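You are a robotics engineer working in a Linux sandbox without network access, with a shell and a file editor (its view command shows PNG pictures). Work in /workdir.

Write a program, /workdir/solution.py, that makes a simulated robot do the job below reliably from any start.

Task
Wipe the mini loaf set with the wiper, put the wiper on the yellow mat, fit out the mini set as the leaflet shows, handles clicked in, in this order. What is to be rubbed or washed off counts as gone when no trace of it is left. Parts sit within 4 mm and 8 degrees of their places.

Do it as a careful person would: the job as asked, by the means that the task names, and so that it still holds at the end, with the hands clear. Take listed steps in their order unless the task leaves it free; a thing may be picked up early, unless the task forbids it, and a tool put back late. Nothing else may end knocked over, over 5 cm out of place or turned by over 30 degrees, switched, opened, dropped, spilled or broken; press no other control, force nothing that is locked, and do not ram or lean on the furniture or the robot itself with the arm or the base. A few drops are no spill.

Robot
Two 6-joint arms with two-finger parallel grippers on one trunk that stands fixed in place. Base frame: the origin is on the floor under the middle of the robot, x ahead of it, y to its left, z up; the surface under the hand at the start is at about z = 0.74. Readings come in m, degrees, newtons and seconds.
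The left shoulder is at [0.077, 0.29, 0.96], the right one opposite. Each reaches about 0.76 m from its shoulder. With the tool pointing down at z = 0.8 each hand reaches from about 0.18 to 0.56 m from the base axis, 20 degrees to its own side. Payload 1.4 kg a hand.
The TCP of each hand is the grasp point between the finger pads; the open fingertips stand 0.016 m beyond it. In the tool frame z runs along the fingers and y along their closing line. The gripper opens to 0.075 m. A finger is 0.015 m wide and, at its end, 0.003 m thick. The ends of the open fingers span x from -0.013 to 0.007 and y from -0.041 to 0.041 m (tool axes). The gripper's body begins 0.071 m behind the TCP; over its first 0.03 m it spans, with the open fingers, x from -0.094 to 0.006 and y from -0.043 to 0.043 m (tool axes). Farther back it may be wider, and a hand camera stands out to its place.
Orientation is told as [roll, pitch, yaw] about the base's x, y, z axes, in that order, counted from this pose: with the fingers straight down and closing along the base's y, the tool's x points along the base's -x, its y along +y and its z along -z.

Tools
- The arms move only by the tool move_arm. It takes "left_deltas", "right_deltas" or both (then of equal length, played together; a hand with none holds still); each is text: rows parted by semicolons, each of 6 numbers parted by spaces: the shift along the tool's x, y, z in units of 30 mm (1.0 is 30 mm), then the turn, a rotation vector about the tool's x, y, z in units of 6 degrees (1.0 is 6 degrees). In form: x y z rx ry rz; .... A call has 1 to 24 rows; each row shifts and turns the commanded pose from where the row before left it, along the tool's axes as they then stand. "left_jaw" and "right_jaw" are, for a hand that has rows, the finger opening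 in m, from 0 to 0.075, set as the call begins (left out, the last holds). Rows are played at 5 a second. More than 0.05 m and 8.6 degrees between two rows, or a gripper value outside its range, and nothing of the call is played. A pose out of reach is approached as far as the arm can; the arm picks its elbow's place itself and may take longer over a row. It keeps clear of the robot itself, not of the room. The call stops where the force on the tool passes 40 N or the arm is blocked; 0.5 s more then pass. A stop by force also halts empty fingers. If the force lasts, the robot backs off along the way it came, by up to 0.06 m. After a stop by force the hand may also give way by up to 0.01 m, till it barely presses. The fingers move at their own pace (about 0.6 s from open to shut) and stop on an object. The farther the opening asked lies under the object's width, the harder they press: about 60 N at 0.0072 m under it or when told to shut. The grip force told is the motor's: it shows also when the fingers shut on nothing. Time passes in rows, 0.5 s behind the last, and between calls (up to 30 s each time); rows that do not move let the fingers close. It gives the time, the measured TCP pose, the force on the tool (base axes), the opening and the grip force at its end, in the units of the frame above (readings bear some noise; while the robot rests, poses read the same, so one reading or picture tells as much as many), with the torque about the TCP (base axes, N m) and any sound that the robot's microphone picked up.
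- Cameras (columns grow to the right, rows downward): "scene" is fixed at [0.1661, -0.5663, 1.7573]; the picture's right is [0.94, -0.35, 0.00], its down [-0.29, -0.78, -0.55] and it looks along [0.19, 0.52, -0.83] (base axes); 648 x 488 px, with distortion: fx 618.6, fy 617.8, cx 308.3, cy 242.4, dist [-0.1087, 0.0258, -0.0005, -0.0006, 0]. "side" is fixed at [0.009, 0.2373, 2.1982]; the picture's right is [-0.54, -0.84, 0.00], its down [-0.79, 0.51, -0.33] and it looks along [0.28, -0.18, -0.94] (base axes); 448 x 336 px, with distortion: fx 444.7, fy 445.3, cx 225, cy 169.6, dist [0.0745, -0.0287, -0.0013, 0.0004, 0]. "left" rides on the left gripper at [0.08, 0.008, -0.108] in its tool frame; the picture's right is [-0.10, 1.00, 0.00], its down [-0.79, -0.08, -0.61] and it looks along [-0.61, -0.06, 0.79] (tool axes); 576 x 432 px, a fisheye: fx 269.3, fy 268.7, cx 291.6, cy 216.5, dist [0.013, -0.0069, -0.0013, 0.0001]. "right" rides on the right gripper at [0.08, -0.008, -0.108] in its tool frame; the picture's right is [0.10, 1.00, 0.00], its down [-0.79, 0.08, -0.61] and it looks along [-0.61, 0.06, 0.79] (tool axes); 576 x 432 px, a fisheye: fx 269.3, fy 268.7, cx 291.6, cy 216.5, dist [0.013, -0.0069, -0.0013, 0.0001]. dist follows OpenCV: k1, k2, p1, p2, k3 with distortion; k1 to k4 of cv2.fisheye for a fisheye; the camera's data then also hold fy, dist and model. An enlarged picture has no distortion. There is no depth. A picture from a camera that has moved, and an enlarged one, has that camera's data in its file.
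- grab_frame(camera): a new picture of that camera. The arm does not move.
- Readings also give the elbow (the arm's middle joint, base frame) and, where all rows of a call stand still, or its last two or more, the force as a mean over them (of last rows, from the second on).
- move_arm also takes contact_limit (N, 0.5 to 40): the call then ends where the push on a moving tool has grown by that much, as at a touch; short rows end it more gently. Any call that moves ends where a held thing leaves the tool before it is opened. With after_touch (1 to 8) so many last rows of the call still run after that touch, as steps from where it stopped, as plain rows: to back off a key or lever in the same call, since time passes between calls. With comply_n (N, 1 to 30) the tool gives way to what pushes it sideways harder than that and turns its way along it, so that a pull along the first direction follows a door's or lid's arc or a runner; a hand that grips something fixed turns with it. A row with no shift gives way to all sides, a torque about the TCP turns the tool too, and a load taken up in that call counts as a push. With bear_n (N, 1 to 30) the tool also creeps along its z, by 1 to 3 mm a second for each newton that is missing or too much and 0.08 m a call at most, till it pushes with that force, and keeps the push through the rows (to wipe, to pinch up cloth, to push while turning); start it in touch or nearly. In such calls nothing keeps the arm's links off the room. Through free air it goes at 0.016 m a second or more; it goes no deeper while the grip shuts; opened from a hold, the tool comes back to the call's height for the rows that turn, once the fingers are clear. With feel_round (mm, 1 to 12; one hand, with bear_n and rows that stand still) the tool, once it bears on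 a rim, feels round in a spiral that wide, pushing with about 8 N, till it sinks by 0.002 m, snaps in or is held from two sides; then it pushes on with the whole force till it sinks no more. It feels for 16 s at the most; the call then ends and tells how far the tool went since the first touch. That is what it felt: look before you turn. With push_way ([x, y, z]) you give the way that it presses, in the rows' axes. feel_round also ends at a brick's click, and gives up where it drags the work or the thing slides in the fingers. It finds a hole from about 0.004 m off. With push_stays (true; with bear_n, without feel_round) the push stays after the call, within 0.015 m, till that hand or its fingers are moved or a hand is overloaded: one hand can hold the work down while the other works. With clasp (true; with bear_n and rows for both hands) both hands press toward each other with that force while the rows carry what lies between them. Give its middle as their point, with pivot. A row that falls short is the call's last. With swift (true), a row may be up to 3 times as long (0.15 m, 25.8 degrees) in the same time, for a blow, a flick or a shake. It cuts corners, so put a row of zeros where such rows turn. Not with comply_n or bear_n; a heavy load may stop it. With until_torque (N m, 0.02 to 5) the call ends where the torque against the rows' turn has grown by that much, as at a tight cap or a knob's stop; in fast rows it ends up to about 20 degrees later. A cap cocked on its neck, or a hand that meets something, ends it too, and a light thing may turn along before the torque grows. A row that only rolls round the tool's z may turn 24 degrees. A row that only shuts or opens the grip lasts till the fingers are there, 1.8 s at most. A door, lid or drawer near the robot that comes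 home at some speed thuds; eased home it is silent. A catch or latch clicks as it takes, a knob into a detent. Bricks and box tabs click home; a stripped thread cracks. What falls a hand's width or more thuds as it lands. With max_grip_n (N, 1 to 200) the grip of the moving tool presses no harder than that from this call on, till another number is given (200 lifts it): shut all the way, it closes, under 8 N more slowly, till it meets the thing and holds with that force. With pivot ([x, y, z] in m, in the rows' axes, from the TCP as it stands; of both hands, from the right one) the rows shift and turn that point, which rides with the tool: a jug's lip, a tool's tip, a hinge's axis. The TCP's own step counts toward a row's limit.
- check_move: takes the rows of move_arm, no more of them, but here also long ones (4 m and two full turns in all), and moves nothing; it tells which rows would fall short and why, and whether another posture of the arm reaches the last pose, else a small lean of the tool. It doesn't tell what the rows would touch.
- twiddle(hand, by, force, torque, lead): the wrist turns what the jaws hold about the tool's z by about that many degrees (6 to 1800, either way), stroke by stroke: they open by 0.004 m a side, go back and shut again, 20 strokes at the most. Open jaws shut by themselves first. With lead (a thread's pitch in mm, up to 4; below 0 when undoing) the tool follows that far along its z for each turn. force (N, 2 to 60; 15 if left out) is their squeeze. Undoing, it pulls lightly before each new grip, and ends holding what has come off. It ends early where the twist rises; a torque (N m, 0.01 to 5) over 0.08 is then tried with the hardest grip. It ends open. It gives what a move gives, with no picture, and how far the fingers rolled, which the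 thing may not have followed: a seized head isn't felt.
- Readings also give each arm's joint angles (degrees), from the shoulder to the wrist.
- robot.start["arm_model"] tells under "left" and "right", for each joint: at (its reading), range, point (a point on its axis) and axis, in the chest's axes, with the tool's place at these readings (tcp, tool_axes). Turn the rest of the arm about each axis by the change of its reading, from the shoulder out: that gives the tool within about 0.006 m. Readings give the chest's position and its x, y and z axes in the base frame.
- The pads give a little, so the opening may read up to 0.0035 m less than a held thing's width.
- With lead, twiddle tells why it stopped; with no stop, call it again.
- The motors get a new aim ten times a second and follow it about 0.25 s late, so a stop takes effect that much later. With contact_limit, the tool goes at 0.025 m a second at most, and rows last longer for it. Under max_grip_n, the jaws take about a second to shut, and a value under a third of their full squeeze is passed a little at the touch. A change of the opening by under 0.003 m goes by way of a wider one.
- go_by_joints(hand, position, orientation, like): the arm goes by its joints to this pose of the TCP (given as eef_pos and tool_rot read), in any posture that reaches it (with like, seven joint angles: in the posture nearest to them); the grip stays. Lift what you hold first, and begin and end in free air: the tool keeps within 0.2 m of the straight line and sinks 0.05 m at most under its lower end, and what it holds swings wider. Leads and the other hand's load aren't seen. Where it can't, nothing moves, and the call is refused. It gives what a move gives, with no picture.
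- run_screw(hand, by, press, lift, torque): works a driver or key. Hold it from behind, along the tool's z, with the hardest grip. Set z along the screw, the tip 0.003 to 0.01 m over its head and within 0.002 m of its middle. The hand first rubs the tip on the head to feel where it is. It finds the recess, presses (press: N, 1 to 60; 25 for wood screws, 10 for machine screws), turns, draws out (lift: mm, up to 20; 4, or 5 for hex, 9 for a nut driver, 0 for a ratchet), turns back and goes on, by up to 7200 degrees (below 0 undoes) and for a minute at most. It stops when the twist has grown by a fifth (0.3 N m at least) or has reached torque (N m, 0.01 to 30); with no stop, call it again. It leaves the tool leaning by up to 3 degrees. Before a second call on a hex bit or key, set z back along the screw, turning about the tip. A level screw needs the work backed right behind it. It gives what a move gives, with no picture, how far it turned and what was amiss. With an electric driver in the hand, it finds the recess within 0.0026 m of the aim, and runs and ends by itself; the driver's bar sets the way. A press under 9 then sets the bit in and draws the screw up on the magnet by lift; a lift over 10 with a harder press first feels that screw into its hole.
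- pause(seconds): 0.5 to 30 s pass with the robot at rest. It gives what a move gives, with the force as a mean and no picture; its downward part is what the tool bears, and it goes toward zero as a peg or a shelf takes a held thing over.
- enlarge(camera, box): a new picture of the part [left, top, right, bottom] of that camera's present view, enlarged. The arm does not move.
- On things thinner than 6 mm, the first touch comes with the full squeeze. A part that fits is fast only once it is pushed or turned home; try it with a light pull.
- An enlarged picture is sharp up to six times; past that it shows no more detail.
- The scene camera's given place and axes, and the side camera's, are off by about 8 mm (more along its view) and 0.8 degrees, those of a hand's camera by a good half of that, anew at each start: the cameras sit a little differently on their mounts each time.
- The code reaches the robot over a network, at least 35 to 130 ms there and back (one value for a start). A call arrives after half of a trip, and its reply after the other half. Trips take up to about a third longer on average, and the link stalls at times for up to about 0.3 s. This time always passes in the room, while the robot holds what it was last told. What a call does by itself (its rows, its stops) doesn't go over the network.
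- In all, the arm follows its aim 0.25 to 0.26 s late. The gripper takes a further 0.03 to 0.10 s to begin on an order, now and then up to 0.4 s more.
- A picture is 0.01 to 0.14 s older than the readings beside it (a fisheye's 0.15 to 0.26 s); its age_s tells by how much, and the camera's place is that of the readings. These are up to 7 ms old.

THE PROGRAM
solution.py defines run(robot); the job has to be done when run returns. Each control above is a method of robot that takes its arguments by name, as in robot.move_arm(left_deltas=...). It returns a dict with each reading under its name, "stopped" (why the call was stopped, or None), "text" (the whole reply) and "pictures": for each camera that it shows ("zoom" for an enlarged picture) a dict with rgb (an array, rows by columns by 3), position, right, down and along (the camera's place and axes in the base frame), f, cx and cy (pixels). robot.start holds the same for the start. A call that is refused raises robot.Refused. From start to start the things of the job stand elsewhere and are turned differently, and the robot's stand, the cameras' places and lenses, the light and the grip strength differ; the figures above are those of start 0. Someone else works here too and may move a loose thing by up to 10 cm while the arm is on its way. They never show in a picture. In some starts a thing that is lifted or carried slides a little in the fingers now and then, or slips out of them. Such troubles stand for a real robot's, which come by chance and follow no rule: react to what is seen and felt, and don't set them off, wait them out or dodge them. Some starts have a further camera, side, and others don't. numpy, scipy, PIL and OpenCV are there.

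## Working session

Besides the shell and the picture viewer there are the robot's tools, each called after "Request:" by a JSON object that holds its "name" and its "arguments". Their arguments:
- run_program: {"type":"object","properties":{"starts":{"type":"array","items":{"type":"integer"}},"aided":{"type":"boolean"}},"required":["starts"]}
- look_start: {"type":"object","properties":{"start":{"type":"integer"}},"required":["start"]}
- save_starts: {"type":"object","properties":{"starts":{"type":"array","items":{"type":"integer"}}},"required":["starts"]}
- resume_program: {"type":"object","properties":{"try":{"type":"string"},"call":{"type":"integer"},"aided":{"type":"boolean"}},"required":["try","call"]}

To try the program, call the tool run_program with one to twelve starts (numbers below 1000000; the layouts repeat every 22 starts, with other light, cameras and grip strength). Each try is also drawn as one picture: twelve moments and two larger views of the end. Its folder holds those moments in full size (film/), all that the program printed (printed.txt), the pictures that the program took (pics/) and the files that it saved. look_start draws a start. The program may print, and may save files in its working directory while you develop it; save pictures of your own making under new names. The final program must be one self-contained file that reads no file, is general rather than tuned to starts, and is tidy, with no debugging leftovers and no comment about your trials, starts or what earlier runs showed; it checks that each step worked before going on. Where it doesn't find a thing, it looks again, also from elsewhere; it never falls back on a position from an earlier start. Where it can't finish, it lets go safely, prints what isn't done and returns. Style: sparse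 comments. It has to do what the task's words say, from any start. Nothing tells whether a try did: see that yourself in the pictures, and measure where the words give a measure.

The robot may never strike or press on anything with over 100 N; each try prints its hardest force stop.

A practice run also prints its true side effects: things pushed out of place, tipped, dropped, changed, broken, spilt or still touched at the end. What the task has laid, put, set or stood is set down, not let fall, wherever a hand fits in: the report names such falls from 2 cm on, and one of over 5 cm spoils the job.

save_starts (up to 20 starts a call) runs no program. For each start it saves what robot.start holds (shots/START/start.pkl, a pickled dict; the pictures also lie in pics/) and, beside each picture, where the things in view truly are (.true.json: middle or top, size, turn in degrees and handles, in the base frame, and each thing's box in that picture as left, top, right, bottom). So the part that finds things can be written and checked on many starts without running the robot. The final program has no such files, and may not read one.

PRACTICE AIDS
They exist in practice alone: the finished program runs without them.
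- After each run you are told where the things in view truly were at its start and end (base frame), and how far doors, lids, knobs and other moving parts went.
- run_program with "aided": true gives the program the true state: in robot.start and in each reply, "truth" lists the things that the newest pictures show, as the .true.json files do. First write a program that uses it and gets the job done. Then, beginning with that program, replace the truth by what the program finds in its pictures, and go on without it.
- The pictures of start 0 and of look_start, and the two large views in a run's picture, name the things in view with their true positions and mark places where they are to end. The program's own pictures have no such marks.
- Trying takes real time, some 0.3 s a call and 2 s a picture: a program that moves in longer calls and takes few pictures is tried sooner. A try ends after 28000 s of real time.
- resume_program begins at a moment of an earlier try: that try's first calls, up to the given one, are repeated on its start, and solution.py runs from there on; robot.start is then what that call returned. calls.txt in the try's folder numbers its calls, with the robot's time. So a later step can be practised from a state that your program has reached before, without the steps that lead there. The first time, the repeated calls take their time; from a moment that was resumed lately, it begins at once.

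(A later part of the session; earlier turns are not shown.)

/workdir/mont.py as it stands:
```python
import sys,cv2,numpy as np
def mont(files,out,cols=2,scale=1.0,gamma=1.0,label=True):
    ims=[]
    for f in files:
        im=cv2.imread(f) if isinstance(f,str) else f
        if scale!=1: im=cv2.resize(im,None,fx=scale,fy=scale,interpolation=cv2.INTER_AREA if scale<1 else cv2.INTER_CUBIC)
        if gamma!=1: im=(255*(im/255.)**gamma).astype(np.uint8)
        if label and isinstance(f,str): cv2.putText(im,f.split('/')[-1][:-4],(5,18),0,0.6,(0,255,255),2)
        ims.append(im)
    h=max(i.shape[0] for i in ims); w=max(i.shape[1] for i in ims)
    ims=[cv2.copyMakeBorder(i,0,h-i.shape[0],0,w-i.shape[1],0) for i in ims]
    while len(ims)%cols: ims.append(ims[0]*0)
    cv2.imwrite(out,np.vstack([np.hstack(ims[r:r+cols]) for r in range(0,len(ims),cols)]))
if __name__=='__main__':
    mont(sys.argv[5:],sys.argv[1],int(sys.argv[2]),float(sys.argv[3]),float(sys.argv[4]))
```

```bash
cd /workdir; cat src/z_dev.py; for f in w/r5.py w/r6.py w/r7.py; do echo "#### $f"; cat $f; done; ls -lt w | head -12
```

```text
# ---------------------------------------------------------------- development only
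import pickle, time, os, sys
np.set_printoptions(precision=2, suppress=True, linewidth=170)
DEV = dict(calls=0, n=0, clock=0.0)
LOG = open('log.txt', 'a') if not os.environ.get('OFFLINE') else sys.stdout


def wrap(deg, period=360.0):
    return (deg + period / 2) % period - period / 2


def mmdeg(T):
    v = untwist(T)
    return np.r_[v[:3] * 1000, np.degrees(v[3:])]


def note(*a, view=None, items=()):
    if view is not None:
        DEV['n'] += 1
        im = (255 * (view.rgb[:, :, ::-1] / 255.) ** 0.7).astype(np.uint8)
        k = 2 if view.fisheye else 1
        im = cv2.resize(im, None, fx=k, fy=k, interpolation=cv2.INTER_CUBIC)
        for shape, T, cover in items:
            uv, n, J, seen = view.samples(shape, T, cover)
            for p in ((uv[seen] + 0.5) * k - 0.5):
                cv2.circle(im, (int(p[0] * 8), int(p[1] * 8)), 8, (0, 0, 255), -1, cv2.LINE_AA, 3)
        cv2.imwrite('v%03d_%d.jpg' % (DEV['calls'], DEV['n']), im)
        a = a + ('[v%03d_%d]' % (DEV['calls'], DEV['n']),)
    print('%d %.0fs' % (DEV['calls'], DEV['clock']), *a, file=LOG, flush=True)


class Counted:
    def __init__(self, robot):
        self.inner, self.start, self.Refused = robot, robot.start, robot.Refused
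        self.truth = robot.start.get('truth')

    def __getattr__(self, name):
        if name.startswith('__'):

        def call(**kw):
            DEV['calls'] += 1
            r = getattr(self.inner, name)(**kw)
            DEV['clock'] = r.get('clock', DEV['clock'])
            self.truth = r.get('truth') or self.truth
            extra = [l for l in r['text'].split('\n') if l and not l.startswith(('clock', 'left_', 'right_', 'chest', 'left joints', 'right joints'))]
            extra = [l for l in extra if not l.startswith('stops so far')]
            if extra and name not in ('grab_frame', 'enlarge'):
                note('TEXT', extra)
            return r
        return call


def freeze(obj):
    """Plain data for the program's objects, so that a later version of the classes can take them up."""
    import io
    class P(pickle.Pickler):
        def persistent_id(self, o):
            if isinstance(o, Counted):
                return 'robot'
            if isinstance(o, Kind) and o.name != 'mat':
                return 'class ' + [k for k, v in globals().items() if v is o][0]
            if isinstance(o, type) and globals().get(o.__name__) is o and o.__module__ == Shape.__module__:
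                return 'class ' + o.__name__
    f = io.BytesIO()
    P(f, 2).dump(obj)
    return f.getvalue()


def checkpoint(obj, tag=''):
    if os.environ.get('OFFLINE'):
        return
    for a in obj.arms + obj.fixed:
        a.lens.grad = a.lens.maps = a.lens.rgb = None
        a.lens.c = {k: v for k, v in a.lens.c.items() if k != 'rgb'}
    open('ck%d.pkl' % DEV['calls'], 'wb').write(freeze((obj, dict(DEV))))
    note('CHECKPOINT', tag)


def keep_case(job, thing, last, spot, change, views):
    if os.environ.get('OFFLINE'):
        return
    for v in views + [change, job.before]:
        v.grad = v.maps = None
    for a in job.arms + job.fixed:
        a.lens.grad = a.lens.maps = a.lens.rgb = None
        a.lens.c = {k: v for k, v in a.lens.c.items() if k != 'rgb'}
    open('case%d.pkl' % DEV['calls'], 'wb').write(freeze((job, thing, last, spot, change, views, job.robot.truth)))
    note('CASE', thing.name, spot * 1000)


def restore(robot, path):
    class U(pickle.Unpickler):
        def persistent_load(self, pid):
            return robot if pid == 'robot' else globals()[pid[6:]]
    obj, dev = U(open('/workdir/runs/' + path, 'rb')).load()
    DEV.update(dev)
    for thing in obj.things:
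        thing.shape = thing.kind.shape
    return obj


def snap(cell, tag, points=None, eye=None):
    v = cell.picture(eye or cell.fixed[0], points)
    note('snap', tag, view=v)
    return v


def cube(p, r):
    return np.array(p) + r * np.array([[a, b, c] for a in (-1, 1) for b in (-1, 1) for c in (-1, 1)])


MOVES = []


def log_move(arm, path, way, free):
    c = joint_angles(inv(arm.shoulder) @ arm.command)[0]
    MOVES.append((DEV['calls'], arm.side, len(path), free, arm.meant, path[-1], way, arm.bias, c, arm.q, np.r_[arm.force, arm.torque]))


def note_fit(cell, view, thing, shape, prior, fit, cover, good):
    if fit.count:
        sd = np.sqrt(np.diag(fit.cov))
        note('see' if good else 'NOSEE', view.eye.name, 'w' if view.fisheye else 'z', thing.name, 's %.2f t %.2f n %d off %.1f' % (fit.score, fit.tab, fit.count, fit.off),
             mmdeg(inv(prior) @ fit.T).round(1), view=view, items=[(shape, fit.T, cover)])


def note_route(route, routes, goal):
    if route.arm is None:
        return note('ROUTE none')
    G = route.grip
    note('ROUTE', route.thing.name, route.arm.name, [round(float(r.cost), 1) for r in routes], 'direct' if route.place is goal else 'stand', 'from', route.thing.pose[:3, 3] * 1000, round(yaw_of(route.thing.pose)),
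         'tip', apply(G, [0, 0, 0.016]) * 1000, 'dir', G[:3, 2], 'slant', round(tilt_of(route.start)), round(tilt_of(route.end)), 'to', route.pose[:3, 3] * 1000, round(yaw_of(route.pose)))


def note_truth(cell):
    names = {'loaf set': 'mini loaf set', 'false floor': 'pierced false floor', 'lid': 'mini sliding lid', 'divider': 'tin divider', 'handle': 'carrying handle', 'mat': 'yellow mat'}
    for thing in cell.known():
        ts = [t for t in (cell.robot.truth or []) if t['name'] == names.get(thing.name)]
        if ts:
            t = min(ts, key=lambda t: norm(np.array(t.get('centre', t.get('top')))[:2] - thing.pose[:2, 3]))
            note('truth', thing.name, (thing.pose[:2, 3] - np.array(t.get('centre', t.get('top')))[:2]) * 1000, round(wrap(yaw_of(thing.pose) - t['yaw'] - 90, 360 if thing.name == 'lid' else 180), 1))


def staged(robot, stages, resume=None):
    import traceback
    robot = Counted(robot)
    job = restore(robot, resume) if resume else Job(robot)
    for stage in stages:
        try:
            t = time.time()
            (getattr(job, stage) if isinstance(stage, str) else lambda: stage(job))()
            checkpoint(job, stage)
        except Exception as e:
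            traceback.print_exc(file=LOG)
            note('FAILED', stage, repr(e))
            checkpoint(job, 'failed')
            if any(a.held for a in job.arms) or stage == 'survey':
                break
    pickle.dump(MOVES, open('moves.pkl', 'wb'))
    print('END', stage)


def which(robot):
    for i in range(22):
        s = pickle.load(open('/workdir/shots/%d/start.pkl' % i, 'rb'))
        if np.allclose(s['pictures']['scene']['position'], robot.start['pictures']['scene']['position'], atol=1e-4):
            return i
#### w/r5.py


def set_truth(job, tag):
    job.robot.grab_frame(camera='scene')
    note('TRUTH', tag, [(np.array(t['centre']) * 1000, t['yaw'], t['tilt']) for t in (job.robot.truth or []) if t['name'] == 'mini loaf set'], 'mine', mmdeg(inv(flat(0, 0)) @ job.set.pose))


def dislodge(job, dx, dy, yaw):
    arm, S = job.left, job.set.pose
    lean, y = grid((12, 20, 27, 34), (36, -36))
    T = S @ tips(0, y, 40, 0, lean)
    T = T[(arm.angles(T)[1] - 0.3 * lean).argmax()]
    job.travel(arm, raised(T, 50), 0.018)
    job.see(job.picture(arm), job.set)
    arm.reach(raised(T, 24), 2)
    arm.line(T, step=8, free=False)
    arm.jaws(0)
    U = S @ offset(dx, dy, 0, turn('z', yaw)) @ inv(S) @ T
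    arm.line(raised(T, 34), raised(U, 34), raised(U, 10), step=7, free=False, force=5 * UP)
    arm.line(arm.pose, free=False)
    arm.jaws(0.02)
    arm.line(raised(arm.pose, 50))
    set_truth(job, 'dislodged %s' % ((dx, dy, yaw),))
    job.doubt(job.set, SET_PLAY)
    try:
        job.reseat()
    finally:
        set_truth(job, 'reseated')


def trials(job):
    cases = [(8, 0, 0), (-20, 0, 0), (-8, 16, 0), (-8, -16, 0), (6, 11, 0), (-8, 0, 6), (14, -8, -4), (0, 0, 0), (-14, -12, 3), (0, 0, -4)]
    rng = np.random.default_rng(int(abs(job.robot.start['pictures']['scene']['position'][0]) * 1e6))
    for i in rng.permutation(10)[:7]:
        dislodge(job, *cases[i])


def run(robot):
    staged(robot, ['survey', 'reseat', trials, 'withdraw'])
#### w/r6.py


def set_truth(job, tag):
    job.robot.grab_frame(camera='scene')
    note('TRUTH', tag, [(np.array(t['centre']) * 1000, t['yaw'], t['tilt']) for t in (job.robot.truth or []) if t['name'] == 'mini loaf set'], 'mine', mmdeg(inv(flat(0, 0)) @ job.set.pose))


def run(robot):
    staged(robot, ['reseat', lambda job: set_truth(job, 'reseated')], '039_start12/ck252.pkl')
#### w/r7.py


def set_truth(job, tag):
    job.robot.grab_frame(camera='scene')
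    note('TRUTH', tag, [(np.array(t['centre']) * 1000, t['yaw'], t['tilt']) for t in (job.robot.truth or []) if t['name'] == 'mini loaf set'], 'mine', mmdeg(inv(flat(0, 0)) @ job.set.pose))


def adopt(job):
    for arm in job.arms:
        arm.q = None
        arm.read(job.robot.start)
        arm.command, arm.meant, arm.bias, arm.adrift, arm.parked = arm.reading, arm.q, np.zeros(6), True, True
    for _ in range(6):
        job.doubt(job.set, SET_PLAY)
    set_truth(job, 'dislodged')


def run(robot):
    staged(robot, [adopt, 'reseat', 'withdraw', lambda job: set_truth(job, 'reseated')], '039_start98/ck27.pkl')
total 12548
-rw-r--r-- 1 agent agent     468 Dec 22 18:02 m126.py
-rw-r--r-- 1 agent agent     998 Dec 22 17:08 check.py
-rw-r--r-- 1 agent agent     690 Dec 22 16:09 r7.py
-rw-r--r-- 1 agent agent     371 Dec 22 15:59 r6.py
-rw-r--r-- 1 agent agent     663 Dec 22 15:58 rs.py
-rw-r--r-- 1 agent agent    1443 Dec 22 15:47 r5.py
-rw-r--r-- 1 agent agent    1582 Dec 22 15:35 wide.py
-rw-r--r-- 1 agent agent     495 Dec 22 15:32 ends.py
-rw-r--r-- 1 agent agent     769 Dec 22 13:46 tins.py
-rw-r--r-- 1 agent agent    1355 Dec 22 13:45 offs.py
-rwxr-xr-x 1 agent agent     501 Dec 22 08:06 sum.sh
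```

```bash
cd /workdir; sed -n 1,260p src/b_vision.py; ls runs | sed 's/_start.*//' | sort | uniq -c | tail -30; sed -n '318,352p' runs/043_start126/calls.txt; cat runs/043_start126/pics/370_zoom.json
```

```text
# ---------------------------------------------------------------- pictures

EDGE = 0.025
NO_FACES = np.zeros((0, 4, 3))


class Shape:
    """Edge samples, opaque four-sided faces and solid boxes of a rigid thing, given in mm."""

    def __init__(self):
        self.P, self.D = np.zeros((0, 3)), np.zeros((0, 3))
        self.radius, self.tag = np.zeros(0), np.zeros(0, str)
        self.faces, self.seats, self.halves = NO_FACES, np.zeros((0, 4, 4)), np.zeros((0, 3))

    def line(self, a, b, tag, radius=0.0, step=4.0, n=None):
        a, b = np.array(a, float), np.array(b, float)
        n = n or max(1, round(norm(b - a) / step))
        P = (a + np.outer((np.arange(n) + 0.5) / n, b - a)) * MM
        for r in ([radius, -radius] if radius else [0.0]):
            self.P, self.D = np.r_[self.P, P], np.r_[self.D, np.tile(unit(b - a), (n, 1))]
            self.radius, self.tag = np.r_[self.radius, [r * MM] * n], np.r_[self.tag, [tag] * n]

    def ring(self, c, r, tag, n=8):
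        for t in np.arange(n) * 2 * np.pi / n:
            p, d = c + r * np.array([np.cos(t), np.sin(t), 0]), np.array([-np.sin(t), np.cos(t), 0])
            self.line(p - d, p + d, tag, n=1)

    def face(self, *corners):
        self.faces = np.r_[self.faces, np.array([corners], float) * MM]

    def band(self, lower, upper):
        for i in range(4):
            self.face(lower[i - 1], lower[i], upper[i], upper[i - 1])

    def block(self, lower, upper):
        self.band(lower, upper)
        self.face(*lower)
        self.face(*upper)

    def solid(self, x0, x1, y0, y1, z0, z1, T=np.eye(4)):
        self.seats = np.r_[self.seats, [T @ offset((x0 + x1) / 2, (y0 + y1) / 2, (z0 + z1) / 2)]]
        self.halves = np.r_[self.halves, [np.abs([x1 - x0, y1 - y0, z1 - z0]) * MM / 2]]

    def box(self, x0, x1, y0, y1, z0, z1):
        self.block(oblong(x0, x1, y0, y1, z0), oblong(x0, x1, y0, y1, z1))
        self.solid(x0, x1, y0, y1, z0, z1)

    def add(self, other, T):
        self.P, self.D = np.r_[self.P, apply(T, other.P)], np.r_[self.D, other.D @ T[:3, :3].T]
        self.radius, self.tag = np.r_[self.radius, other.radius], np.r_[self.tag, other.tag]
        self.faces = np.r_[self.faces, apply(T, other.faces)]
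        self.seats, self.halves = np.r_[self.seats, T @ other.seats], np.r_[self.halves, other.halves]

    def corners(self):
        return apply(self.seats, self.halves[:, None] * np.transpose(grid(*[(-1, 1)] * 3)))

    def rims(self):
        """Points along the edges of the solids."""
        return np.concatenate([np.linspace(box[i], box[i + k], int(norm(box[i + k] - box[i]) / (3.5 * MM)) + 2)
                               for box in self.corners() for k in (1, 2, 4) for i in range(8) if not i & k])

    def outline(self, T):
        """Sample points in the camera's frame; those of a rod lie on its silhouette."""
        P, D = apply(T, self.P), self.D @ T[:3, :3].T
        return P + self.radius[:, None] * unit(np.cross(D, P)), D


def oblong(x0, x1, y0, y1, z):
    return [(x0, y0, z), (x1, y0, z), (x1, y1, z), (x0, y1, z)]


def hidden(P, faces, slack=0.4 * MM):
    """Which points lie behind one of the faces, all in the camera's frame."""
    if not len(faces) or not len(P):
        return np.zeros(len(P), bool)
    sides = np.cross(faces, np.roll(faces, -1, 1))
    s = (P @ sides.reshape(-1, 3).T).reshape(len(P), -1, 4)
    within = (s > 0).all(2) | (s < 0).all(2)
    n = unit(np.cross(faces[:, 2] - faces[:, 0], faces[:, 3] - faces[:, 1]))
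    d = (n * faces.mean(1)).sum(1)
    n, d = n * np.sign(d)[:, None], np.abs(d)
    return (within & (P @ n.T > d + slack)).any(1)


class Picture:
    BINS, FAINT = 8, EDGE

    def __init__(self, rgb):
        self.rgb, (self.h, self.w) = rgb, rgb.shape[:2]
        self.grad = self.maps = None

    def gradients(self):
        if self.grad is None:
            soft = cv2.GaussianBlur(np.log(self.rgb.astype(np.float32) + 0.3 * self.rgb.mean()), (0, 0), 0.8)
            self.grad = np.dstack([cv2.Sobel(soft, -1, 1, 0) / 8, cv2.Sobel(soft, -1, 0, 1) / 8])
        return self.grad

    @staticmethod
    def strength(gx, gy, nx, ny):
        across = norm(gx * nx + gy * ny, axis=-1)
        return np.maximum(across - 0.8 * norm(gy * nx - gx * ny, axis=-1), 0)

    def edge_maps(self):
        """Per edge direction and per tolerance, how surely an edge passes each pixel."""
        if self.maps is None:
            g = self.gradients()
            u, v = np.meshgrid(np.arange(self.w, dtype=np.float32), np.arange(self.h, dtype=np.float32))
            self.maps = {r: np.zeros((self.BINS, self.h, self.w), np.float32) for r in (1, 2, 4)}
            for b in range(self.BINS):
                nx, ny = float(np.cos(b * np.pi / self.BINS)), float(np.sin(b * np.pi / self.BINS))
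                s = self.strength(g[..., :3], g[..., 3:], nx, ny)
                crest = np.all([s >= cv2.remap(s, u + k * nx, v + k * ny, cv2.INTER_LINEAR) for k in (-1, 1)], 0)
                s = crest * s * s / (s * s + self.FAINT ** 2)
                for r in self.maps:
                    disc = cv2.getStructuringElement(cv2.MORPH_ELLIPSE, (2 * r + 1, 2 * r + 1))
                    m = cv2.GaussianBlur(cv2.dilate(s, disc), (0, 0), 0.6 * r)
                    self.maps[r][b, 1:-1, 1:-1] = (m - 0.5 * cv2.blur(m, (31, 31)))[1:-1, 1:-1]
        return self.maps

    def profiles(self, uv, n, reach):
        """Edge strength along the normals n, in half-pixel steps."""
        d = np.arange(-2 * reach, 2 * reach + 1) / 2
        at = (uv[:, None] + d[:, None] * n[:, None]).astype(np.float32)
        g = self.gradients()
        gx, gy = (cv2.remap(np.ascontiguousarray(part), at[..., 0], at[..., 1], cv2.INTER_CUBIC)
                  for part in (g[..., :3], g[..., 3:]))
        return d, self.strength(gx, gy, n[:, 0, None, None], n[:, 1, None, None])


class View(Picture):
    """A picture with its lens, and the faces in the camera's frame that hide parts of it."""

    def __init__(self, picture):
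        super().__init__(picture['rgb'])
        axes = np.stack([picture['right'], picture['down'], picture['along']], 1)
        self.told = frame(picture['position'], Rotation.from_matrix(axes).as_matrix())
        self.c, self.cover, self.fisheye = picture, NO_FACES, picture.get('model') == 'fisheye'

    def project(self, P):
        c, (x, y, z) = self.c, np.moveaxis(P, -1, 0)
        k = c.get('dist', np.zeros(5))
        if self.fisheye:
            r = np.hypot(x, y) + 1e-12
            t = np.arctan2(r, z)
            g = t * (1 + k[0] * t ** 2 + k[1] * t ** 4 + k[2] * t ** 6 + k[3] * t ** 8) / r
            x, y = x * g, y * g
        else:
            x, y = (np.clip(v / np.maximum(z, 1e-4), -4, 4) for v in (x, y))
            r = np.minimum(x * x + y * y, 1.0)
            g = 1 + k[0] * r + k[1] * r ** 2 + k[4] * r ** 3
            x, y = (x * g + 2 * k[2] * x * y + k[3] * (r + 2 * x * x),
                    y * g + k[2] * (r + 2 * y * y) + 2 * k[3] * x * y)
        return np.stack([c['cx'] + c['f'] * x, c['cy'] + c.get('fy', c['f']) * y], -1) - 0.5

    def in_sight(self, P, margin=4):
        u, v = np.moveaxis(self.project(P), -1, 0)
        ok = (u > margin) & (u < self.w - 1 - margin) & (v > margin) & (v < self.h - 1 - margin)
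        return ok & (P[..., 2] > (0.5 if self.fisheye else 0.2) * norm(P, axis=-1))

    def colours(self, P):
        """The colours at a grid of points in the camera's frame, and where the picture has them."""
        uv = self.project(P).astype(np.float32)
        return cv2.remap(self.rgb, uv, None, cv2.INTER_LINEAR, borderMode=cv2.BORDER_REPLICATE), self.in_sight(P, 1)

    def samples(self, shape, T, cover=None):
        """Pixels, normals and their change with a twist of the shape at T in the camera's frame."""
        P, D = shape.outline(T)
        uv = self.project(P)
        t = self.project(P + 1e-4 * D) - uv
        moves = np.stack([np.broadcast_to(a, P.shape) for a in T[:3, :3].T]
                         + [np.cross(a, P - T[:3, 3]) for a in T[:3, :3].T], 1)
        J = (self.project(P[:, None] + 1e-5 * moves) - uv[:, None]) / 1e-5
        seen = self.in_sight(P) & (norm(np.cross(D, unit(P)), axis=1) > 0.25)
        if cover is not None:
            seen[seen] = ~hidden(P[seen], np.r_[apply(T, shape.faces), self.cover, cover])
        return uv, unit(t[:, ::-1] * [1, -1]), J, seen


class Fit:
    """A shape's pose in a camera's frame, with its covariance and the share of edges that were met."""

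    def __init__(self, T, cov, met=np.zeros(0), tags=np.zeros(0, str), off=0.0):
        self.T, self.cov, self.count, self.off = T, cov, len(met), off
        self.score = met.mean() if len(met) else 0.0
        self.tab = met[tags == 'tab'].mean() if (tags == 'tab').sum() > 7 else self.score


def edge_offsets(view, uv, n, reach):
    """Offsets of the edge crests along each normal, and how sure each is."""
    d, s = view.profiles(uv, n, reach)
    a, b, c = s[:, :-2], s[:, 1:-1], s[:, 2:]
    crest = (b > a) & (b >= c)
    at = d[1:-1] + 0.25 * (a - c) / np.minimum(a - 2 * b + c, -1e-9) * crest
    return at, crest * b * b / (b * b + EDGE ** 2)


def refine(view, shape, T, prior, cov, cover=NO_FACES, widths=(2.0, 1.4, 1.0, 0.7, 0.7)):
    """Draws the shape's edges onto the picture's."""
    known = inv(cov)
    seen = view.samples(shape, T, cover)[3]
    if seen.sum() < 8:
        return Fit(T, cov)
    share = min(1.0, 40 / seen.sum())
    for width in widths:
        uv, n, J, _ = (v[seen] for v in view.samples(shape, T))
        A = (J * n[:, None]).sum(2)
        at, sure = edge_offsets(view, uv, n, int(3 * width) + 1)
        step, away = np.zeros(6), untwist(inv(prior) @ T)
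        for _ in range(6):
            w = sure * np.exp(-0.5 * ((at - (A @ step)[:, None]) / width) ** 2)
            total = w.sum(1)
            aim = (w * at).sum(1) / (total + 1e-9)
            weight = share * total / (total + 0.25) / 0.5 ** 2
            H = (A.T * weight) @ A + known
            step = np.linalg.solve(H, A.T @ (weight * aim) - known @ away)
        T = T @ twist(step)
    away = untwist(inv(prior) @ T)
    return Fit(T, inv(H), w.max(1), shape.tag[seen], float(np.sqrt(away @ known @ away)))


def locate(view, shape, prior, cov, cover=NO_FACES, tries=6):
    """Finds the shape within about three deviations of the prior, in the camera's frame."""
    uv, n, J, seen = view.samples(shape, prior, cover)
    if seen.sum() < 8:
        return Fit(prior, cov)
    rng = np.random.default_rng(0)
    pick = rng.permutation(np.flatnonzero(seen))[:400]
    L = np.linalg.cholesky(cov + 1e-14 * np.eye(6))
    B = np.einsum('nkd,kj->jnd', J[pick], L)
    _, sigma, axes = np.linalg.svd(B.reshape(6, -1).T / np.sqrt(len(pick)), full_matrices=False)
    B, L = np.einsum('ij,jnd->ind', axes, B).astype(np.float32), L @ axes.T
    layer = np.round(np.arctan2(n[pick, 1], n[pick, 0]) * view.BINS / np.pi).astype(int) % view.BINS
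    maps, base = view.edge_maps(), uv[pick].astype(np.float32) + 0.5
    caution = max(0.003, 0.5 / len(pick))

    def worth(Z, r, count):
        out = []
        for z in np.array_split(Z, len(Z) // 4000 + 1):
            at = (base[:count] + np.tensordot(z.astype(np.float32), B[:, :count], 1)).astype(np.int32)
            out.append(maps[r][layer[:count], at[..., 1].clip(0, view.h - 1), at[..., 0].clip(0, view.w - 1)].mean(1))
        return np.concatenate(out) - caution * (Z * Z).sum(1)

    def best_apart(Z, value, keep, apart):
        chosen = []
        for i in np.argsort(-value)[:40 * keep]:
            if not chosen or norm((Z[chosen] - Z[i]) * sigma, axis=1).min() > apart:
                chosen.append(i)
                if len(chosen) == keep:
                    break
        return Z[chosen]

    count = int(np.clip(6 * np.prod(np.maximum(1.0, sigma * 0.8)), 300, 100000))
    Z = np.r_[np.zeros((1, 6)), 1.25 * rng.standard_normal((count, 6))]
    Z = best_apart(Z, worth(Z, 4, 120), 120, 4.0)
    for r, jump, keep in ((4, 2.0, 60), (2, 1.2, 24), (1, 0.6, tries)):
        value = worth(Z, r, 400)
        for _ in range(10):
            trial = Z[:, None] + rng.standard_normal((len(Z), 12, 6)) * np.minimum(0.6, jump / (sigma + 1e-9))
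      1 014
      1 015
      3 016
      6 017
      6 018
      1 019
     12 020
     12 021
     12 022
     12 023
      1 024
      1 025
      1 026
      2 027
      8 028
      8 029
      1 030
      4 031
     12 032
     12 033
     12 034
      1 035
     12 036
      1 037
      6 038
      4 039
      1 040
      1 041
     12 042
     12 043
318 561.7 s move_arm
319 562.5 s move_arm
320 563.7 s move_arm
321 564.7 s move_arm
322 565.5 s move_arm
323 566.6 s move_arm
324 568.2 s move_arm
325 570.9 s move_arm
326 572.0 s pause
327 572.1 s grab_frame
328 572.5 s enlarge
329 578.5 s move_arm
330 580.0 s move_arm
331 581.1 s pause
332 581.2 s grab_frame
333 587.0 s move_arm
334 588.1 s move_arm
335 589.2 s pause
336 589.3 s grab_frame
337 589.7 s enlarge
338 591.3 s move_arm
339 592.3 s move_arm
340 593.1 s move_arm
341 594.0 s move_arm
342 595.1 s move_arm
343 596.3 s move_arm
344 597.3 s move_arm
345 599.3 s move_arm
346 600.5 s pause
347 600.6 s grab_frame
348 601.0 s enlarge
349 602.6 s move_arm
350 603.4 s move_arm
351 604.3 s move_arm
352 605.4 s pause
{"position": [0.4212, -0.0202, 0.9286], "right": [-0.627, 0.7776, -0.0464], "down": [0.2468, 0.2547, 0.935], "along": [0.7389, 0.5747, -0.3517], "f": 868.8, "cx": 578.5, "cy": 872.8, "age_s": 0.229}
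```

```bash
cd /workdir; P=runs/043_start126/pics; ./py mont.py tmp/a.png 3 1 0.7 $P/344_zoom.png $P/353_zoom.png $P/358_zoom.png $P/343_right.png $P/352_right.png $P/370_zoom.png
cat > w/divs.py <<'E'
import glob,sys,cv2,os,numpy as np
from mont import mont
num=lambda f:int(os.path.basename(f).split('_')[0])
out=[]
for d in sorted(glob.glob('/workdir/runs/%03d_start*'%int(sys.argv[1])),key=lambda d:int(d.split('start')[1])):
    s=d.split('start')[1]
    fs=sorted(glob.glob(d+'/pics/*.png'),key=num)
    sc=[i for i,f in enumerate(fs) if 'scene' in f]
    ks=[k for k in range(3,len(sc)-1) if num(fs[sc[k]])>120 and num(fs[sc[k+1]])-num(fs[sc[k]])<26 and sum('zoom' in f for f in fs[sc[k]:sc[k+1]])>=3]
    if not ks: print('skip',s); continue
    k=[q for q in ks if num(fs[sc[q]])<num(fs[sc[ks[0]]])+130][-1]+1
    while num(fs[sc[k+1]])-num(fs[sc[k]])<15: k+=1
    for j in (4,5,6):
        if k+j>=len(sc): continue
        f=[f for f in fs[:sc[k+j]] if 'zoom' in f][-1]
        im=cv2.resize(cv2.imread(f),(220,220),interpolation=cv2.INTER_AREA)
        im=(255*(im/255.)**0.7).astype(np.uint8)
        cv2.putText(im,s+' %d'%num(f),(5,18),0,0.6,(0,255,255),2); out.append(im)
mont(out,'/workdir/tmp/%s.png'%sys.argv[2],9)
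E
./py w/divs.py 42 b; ./py w/divs.py 43 c; nproc
```

```text
2
```

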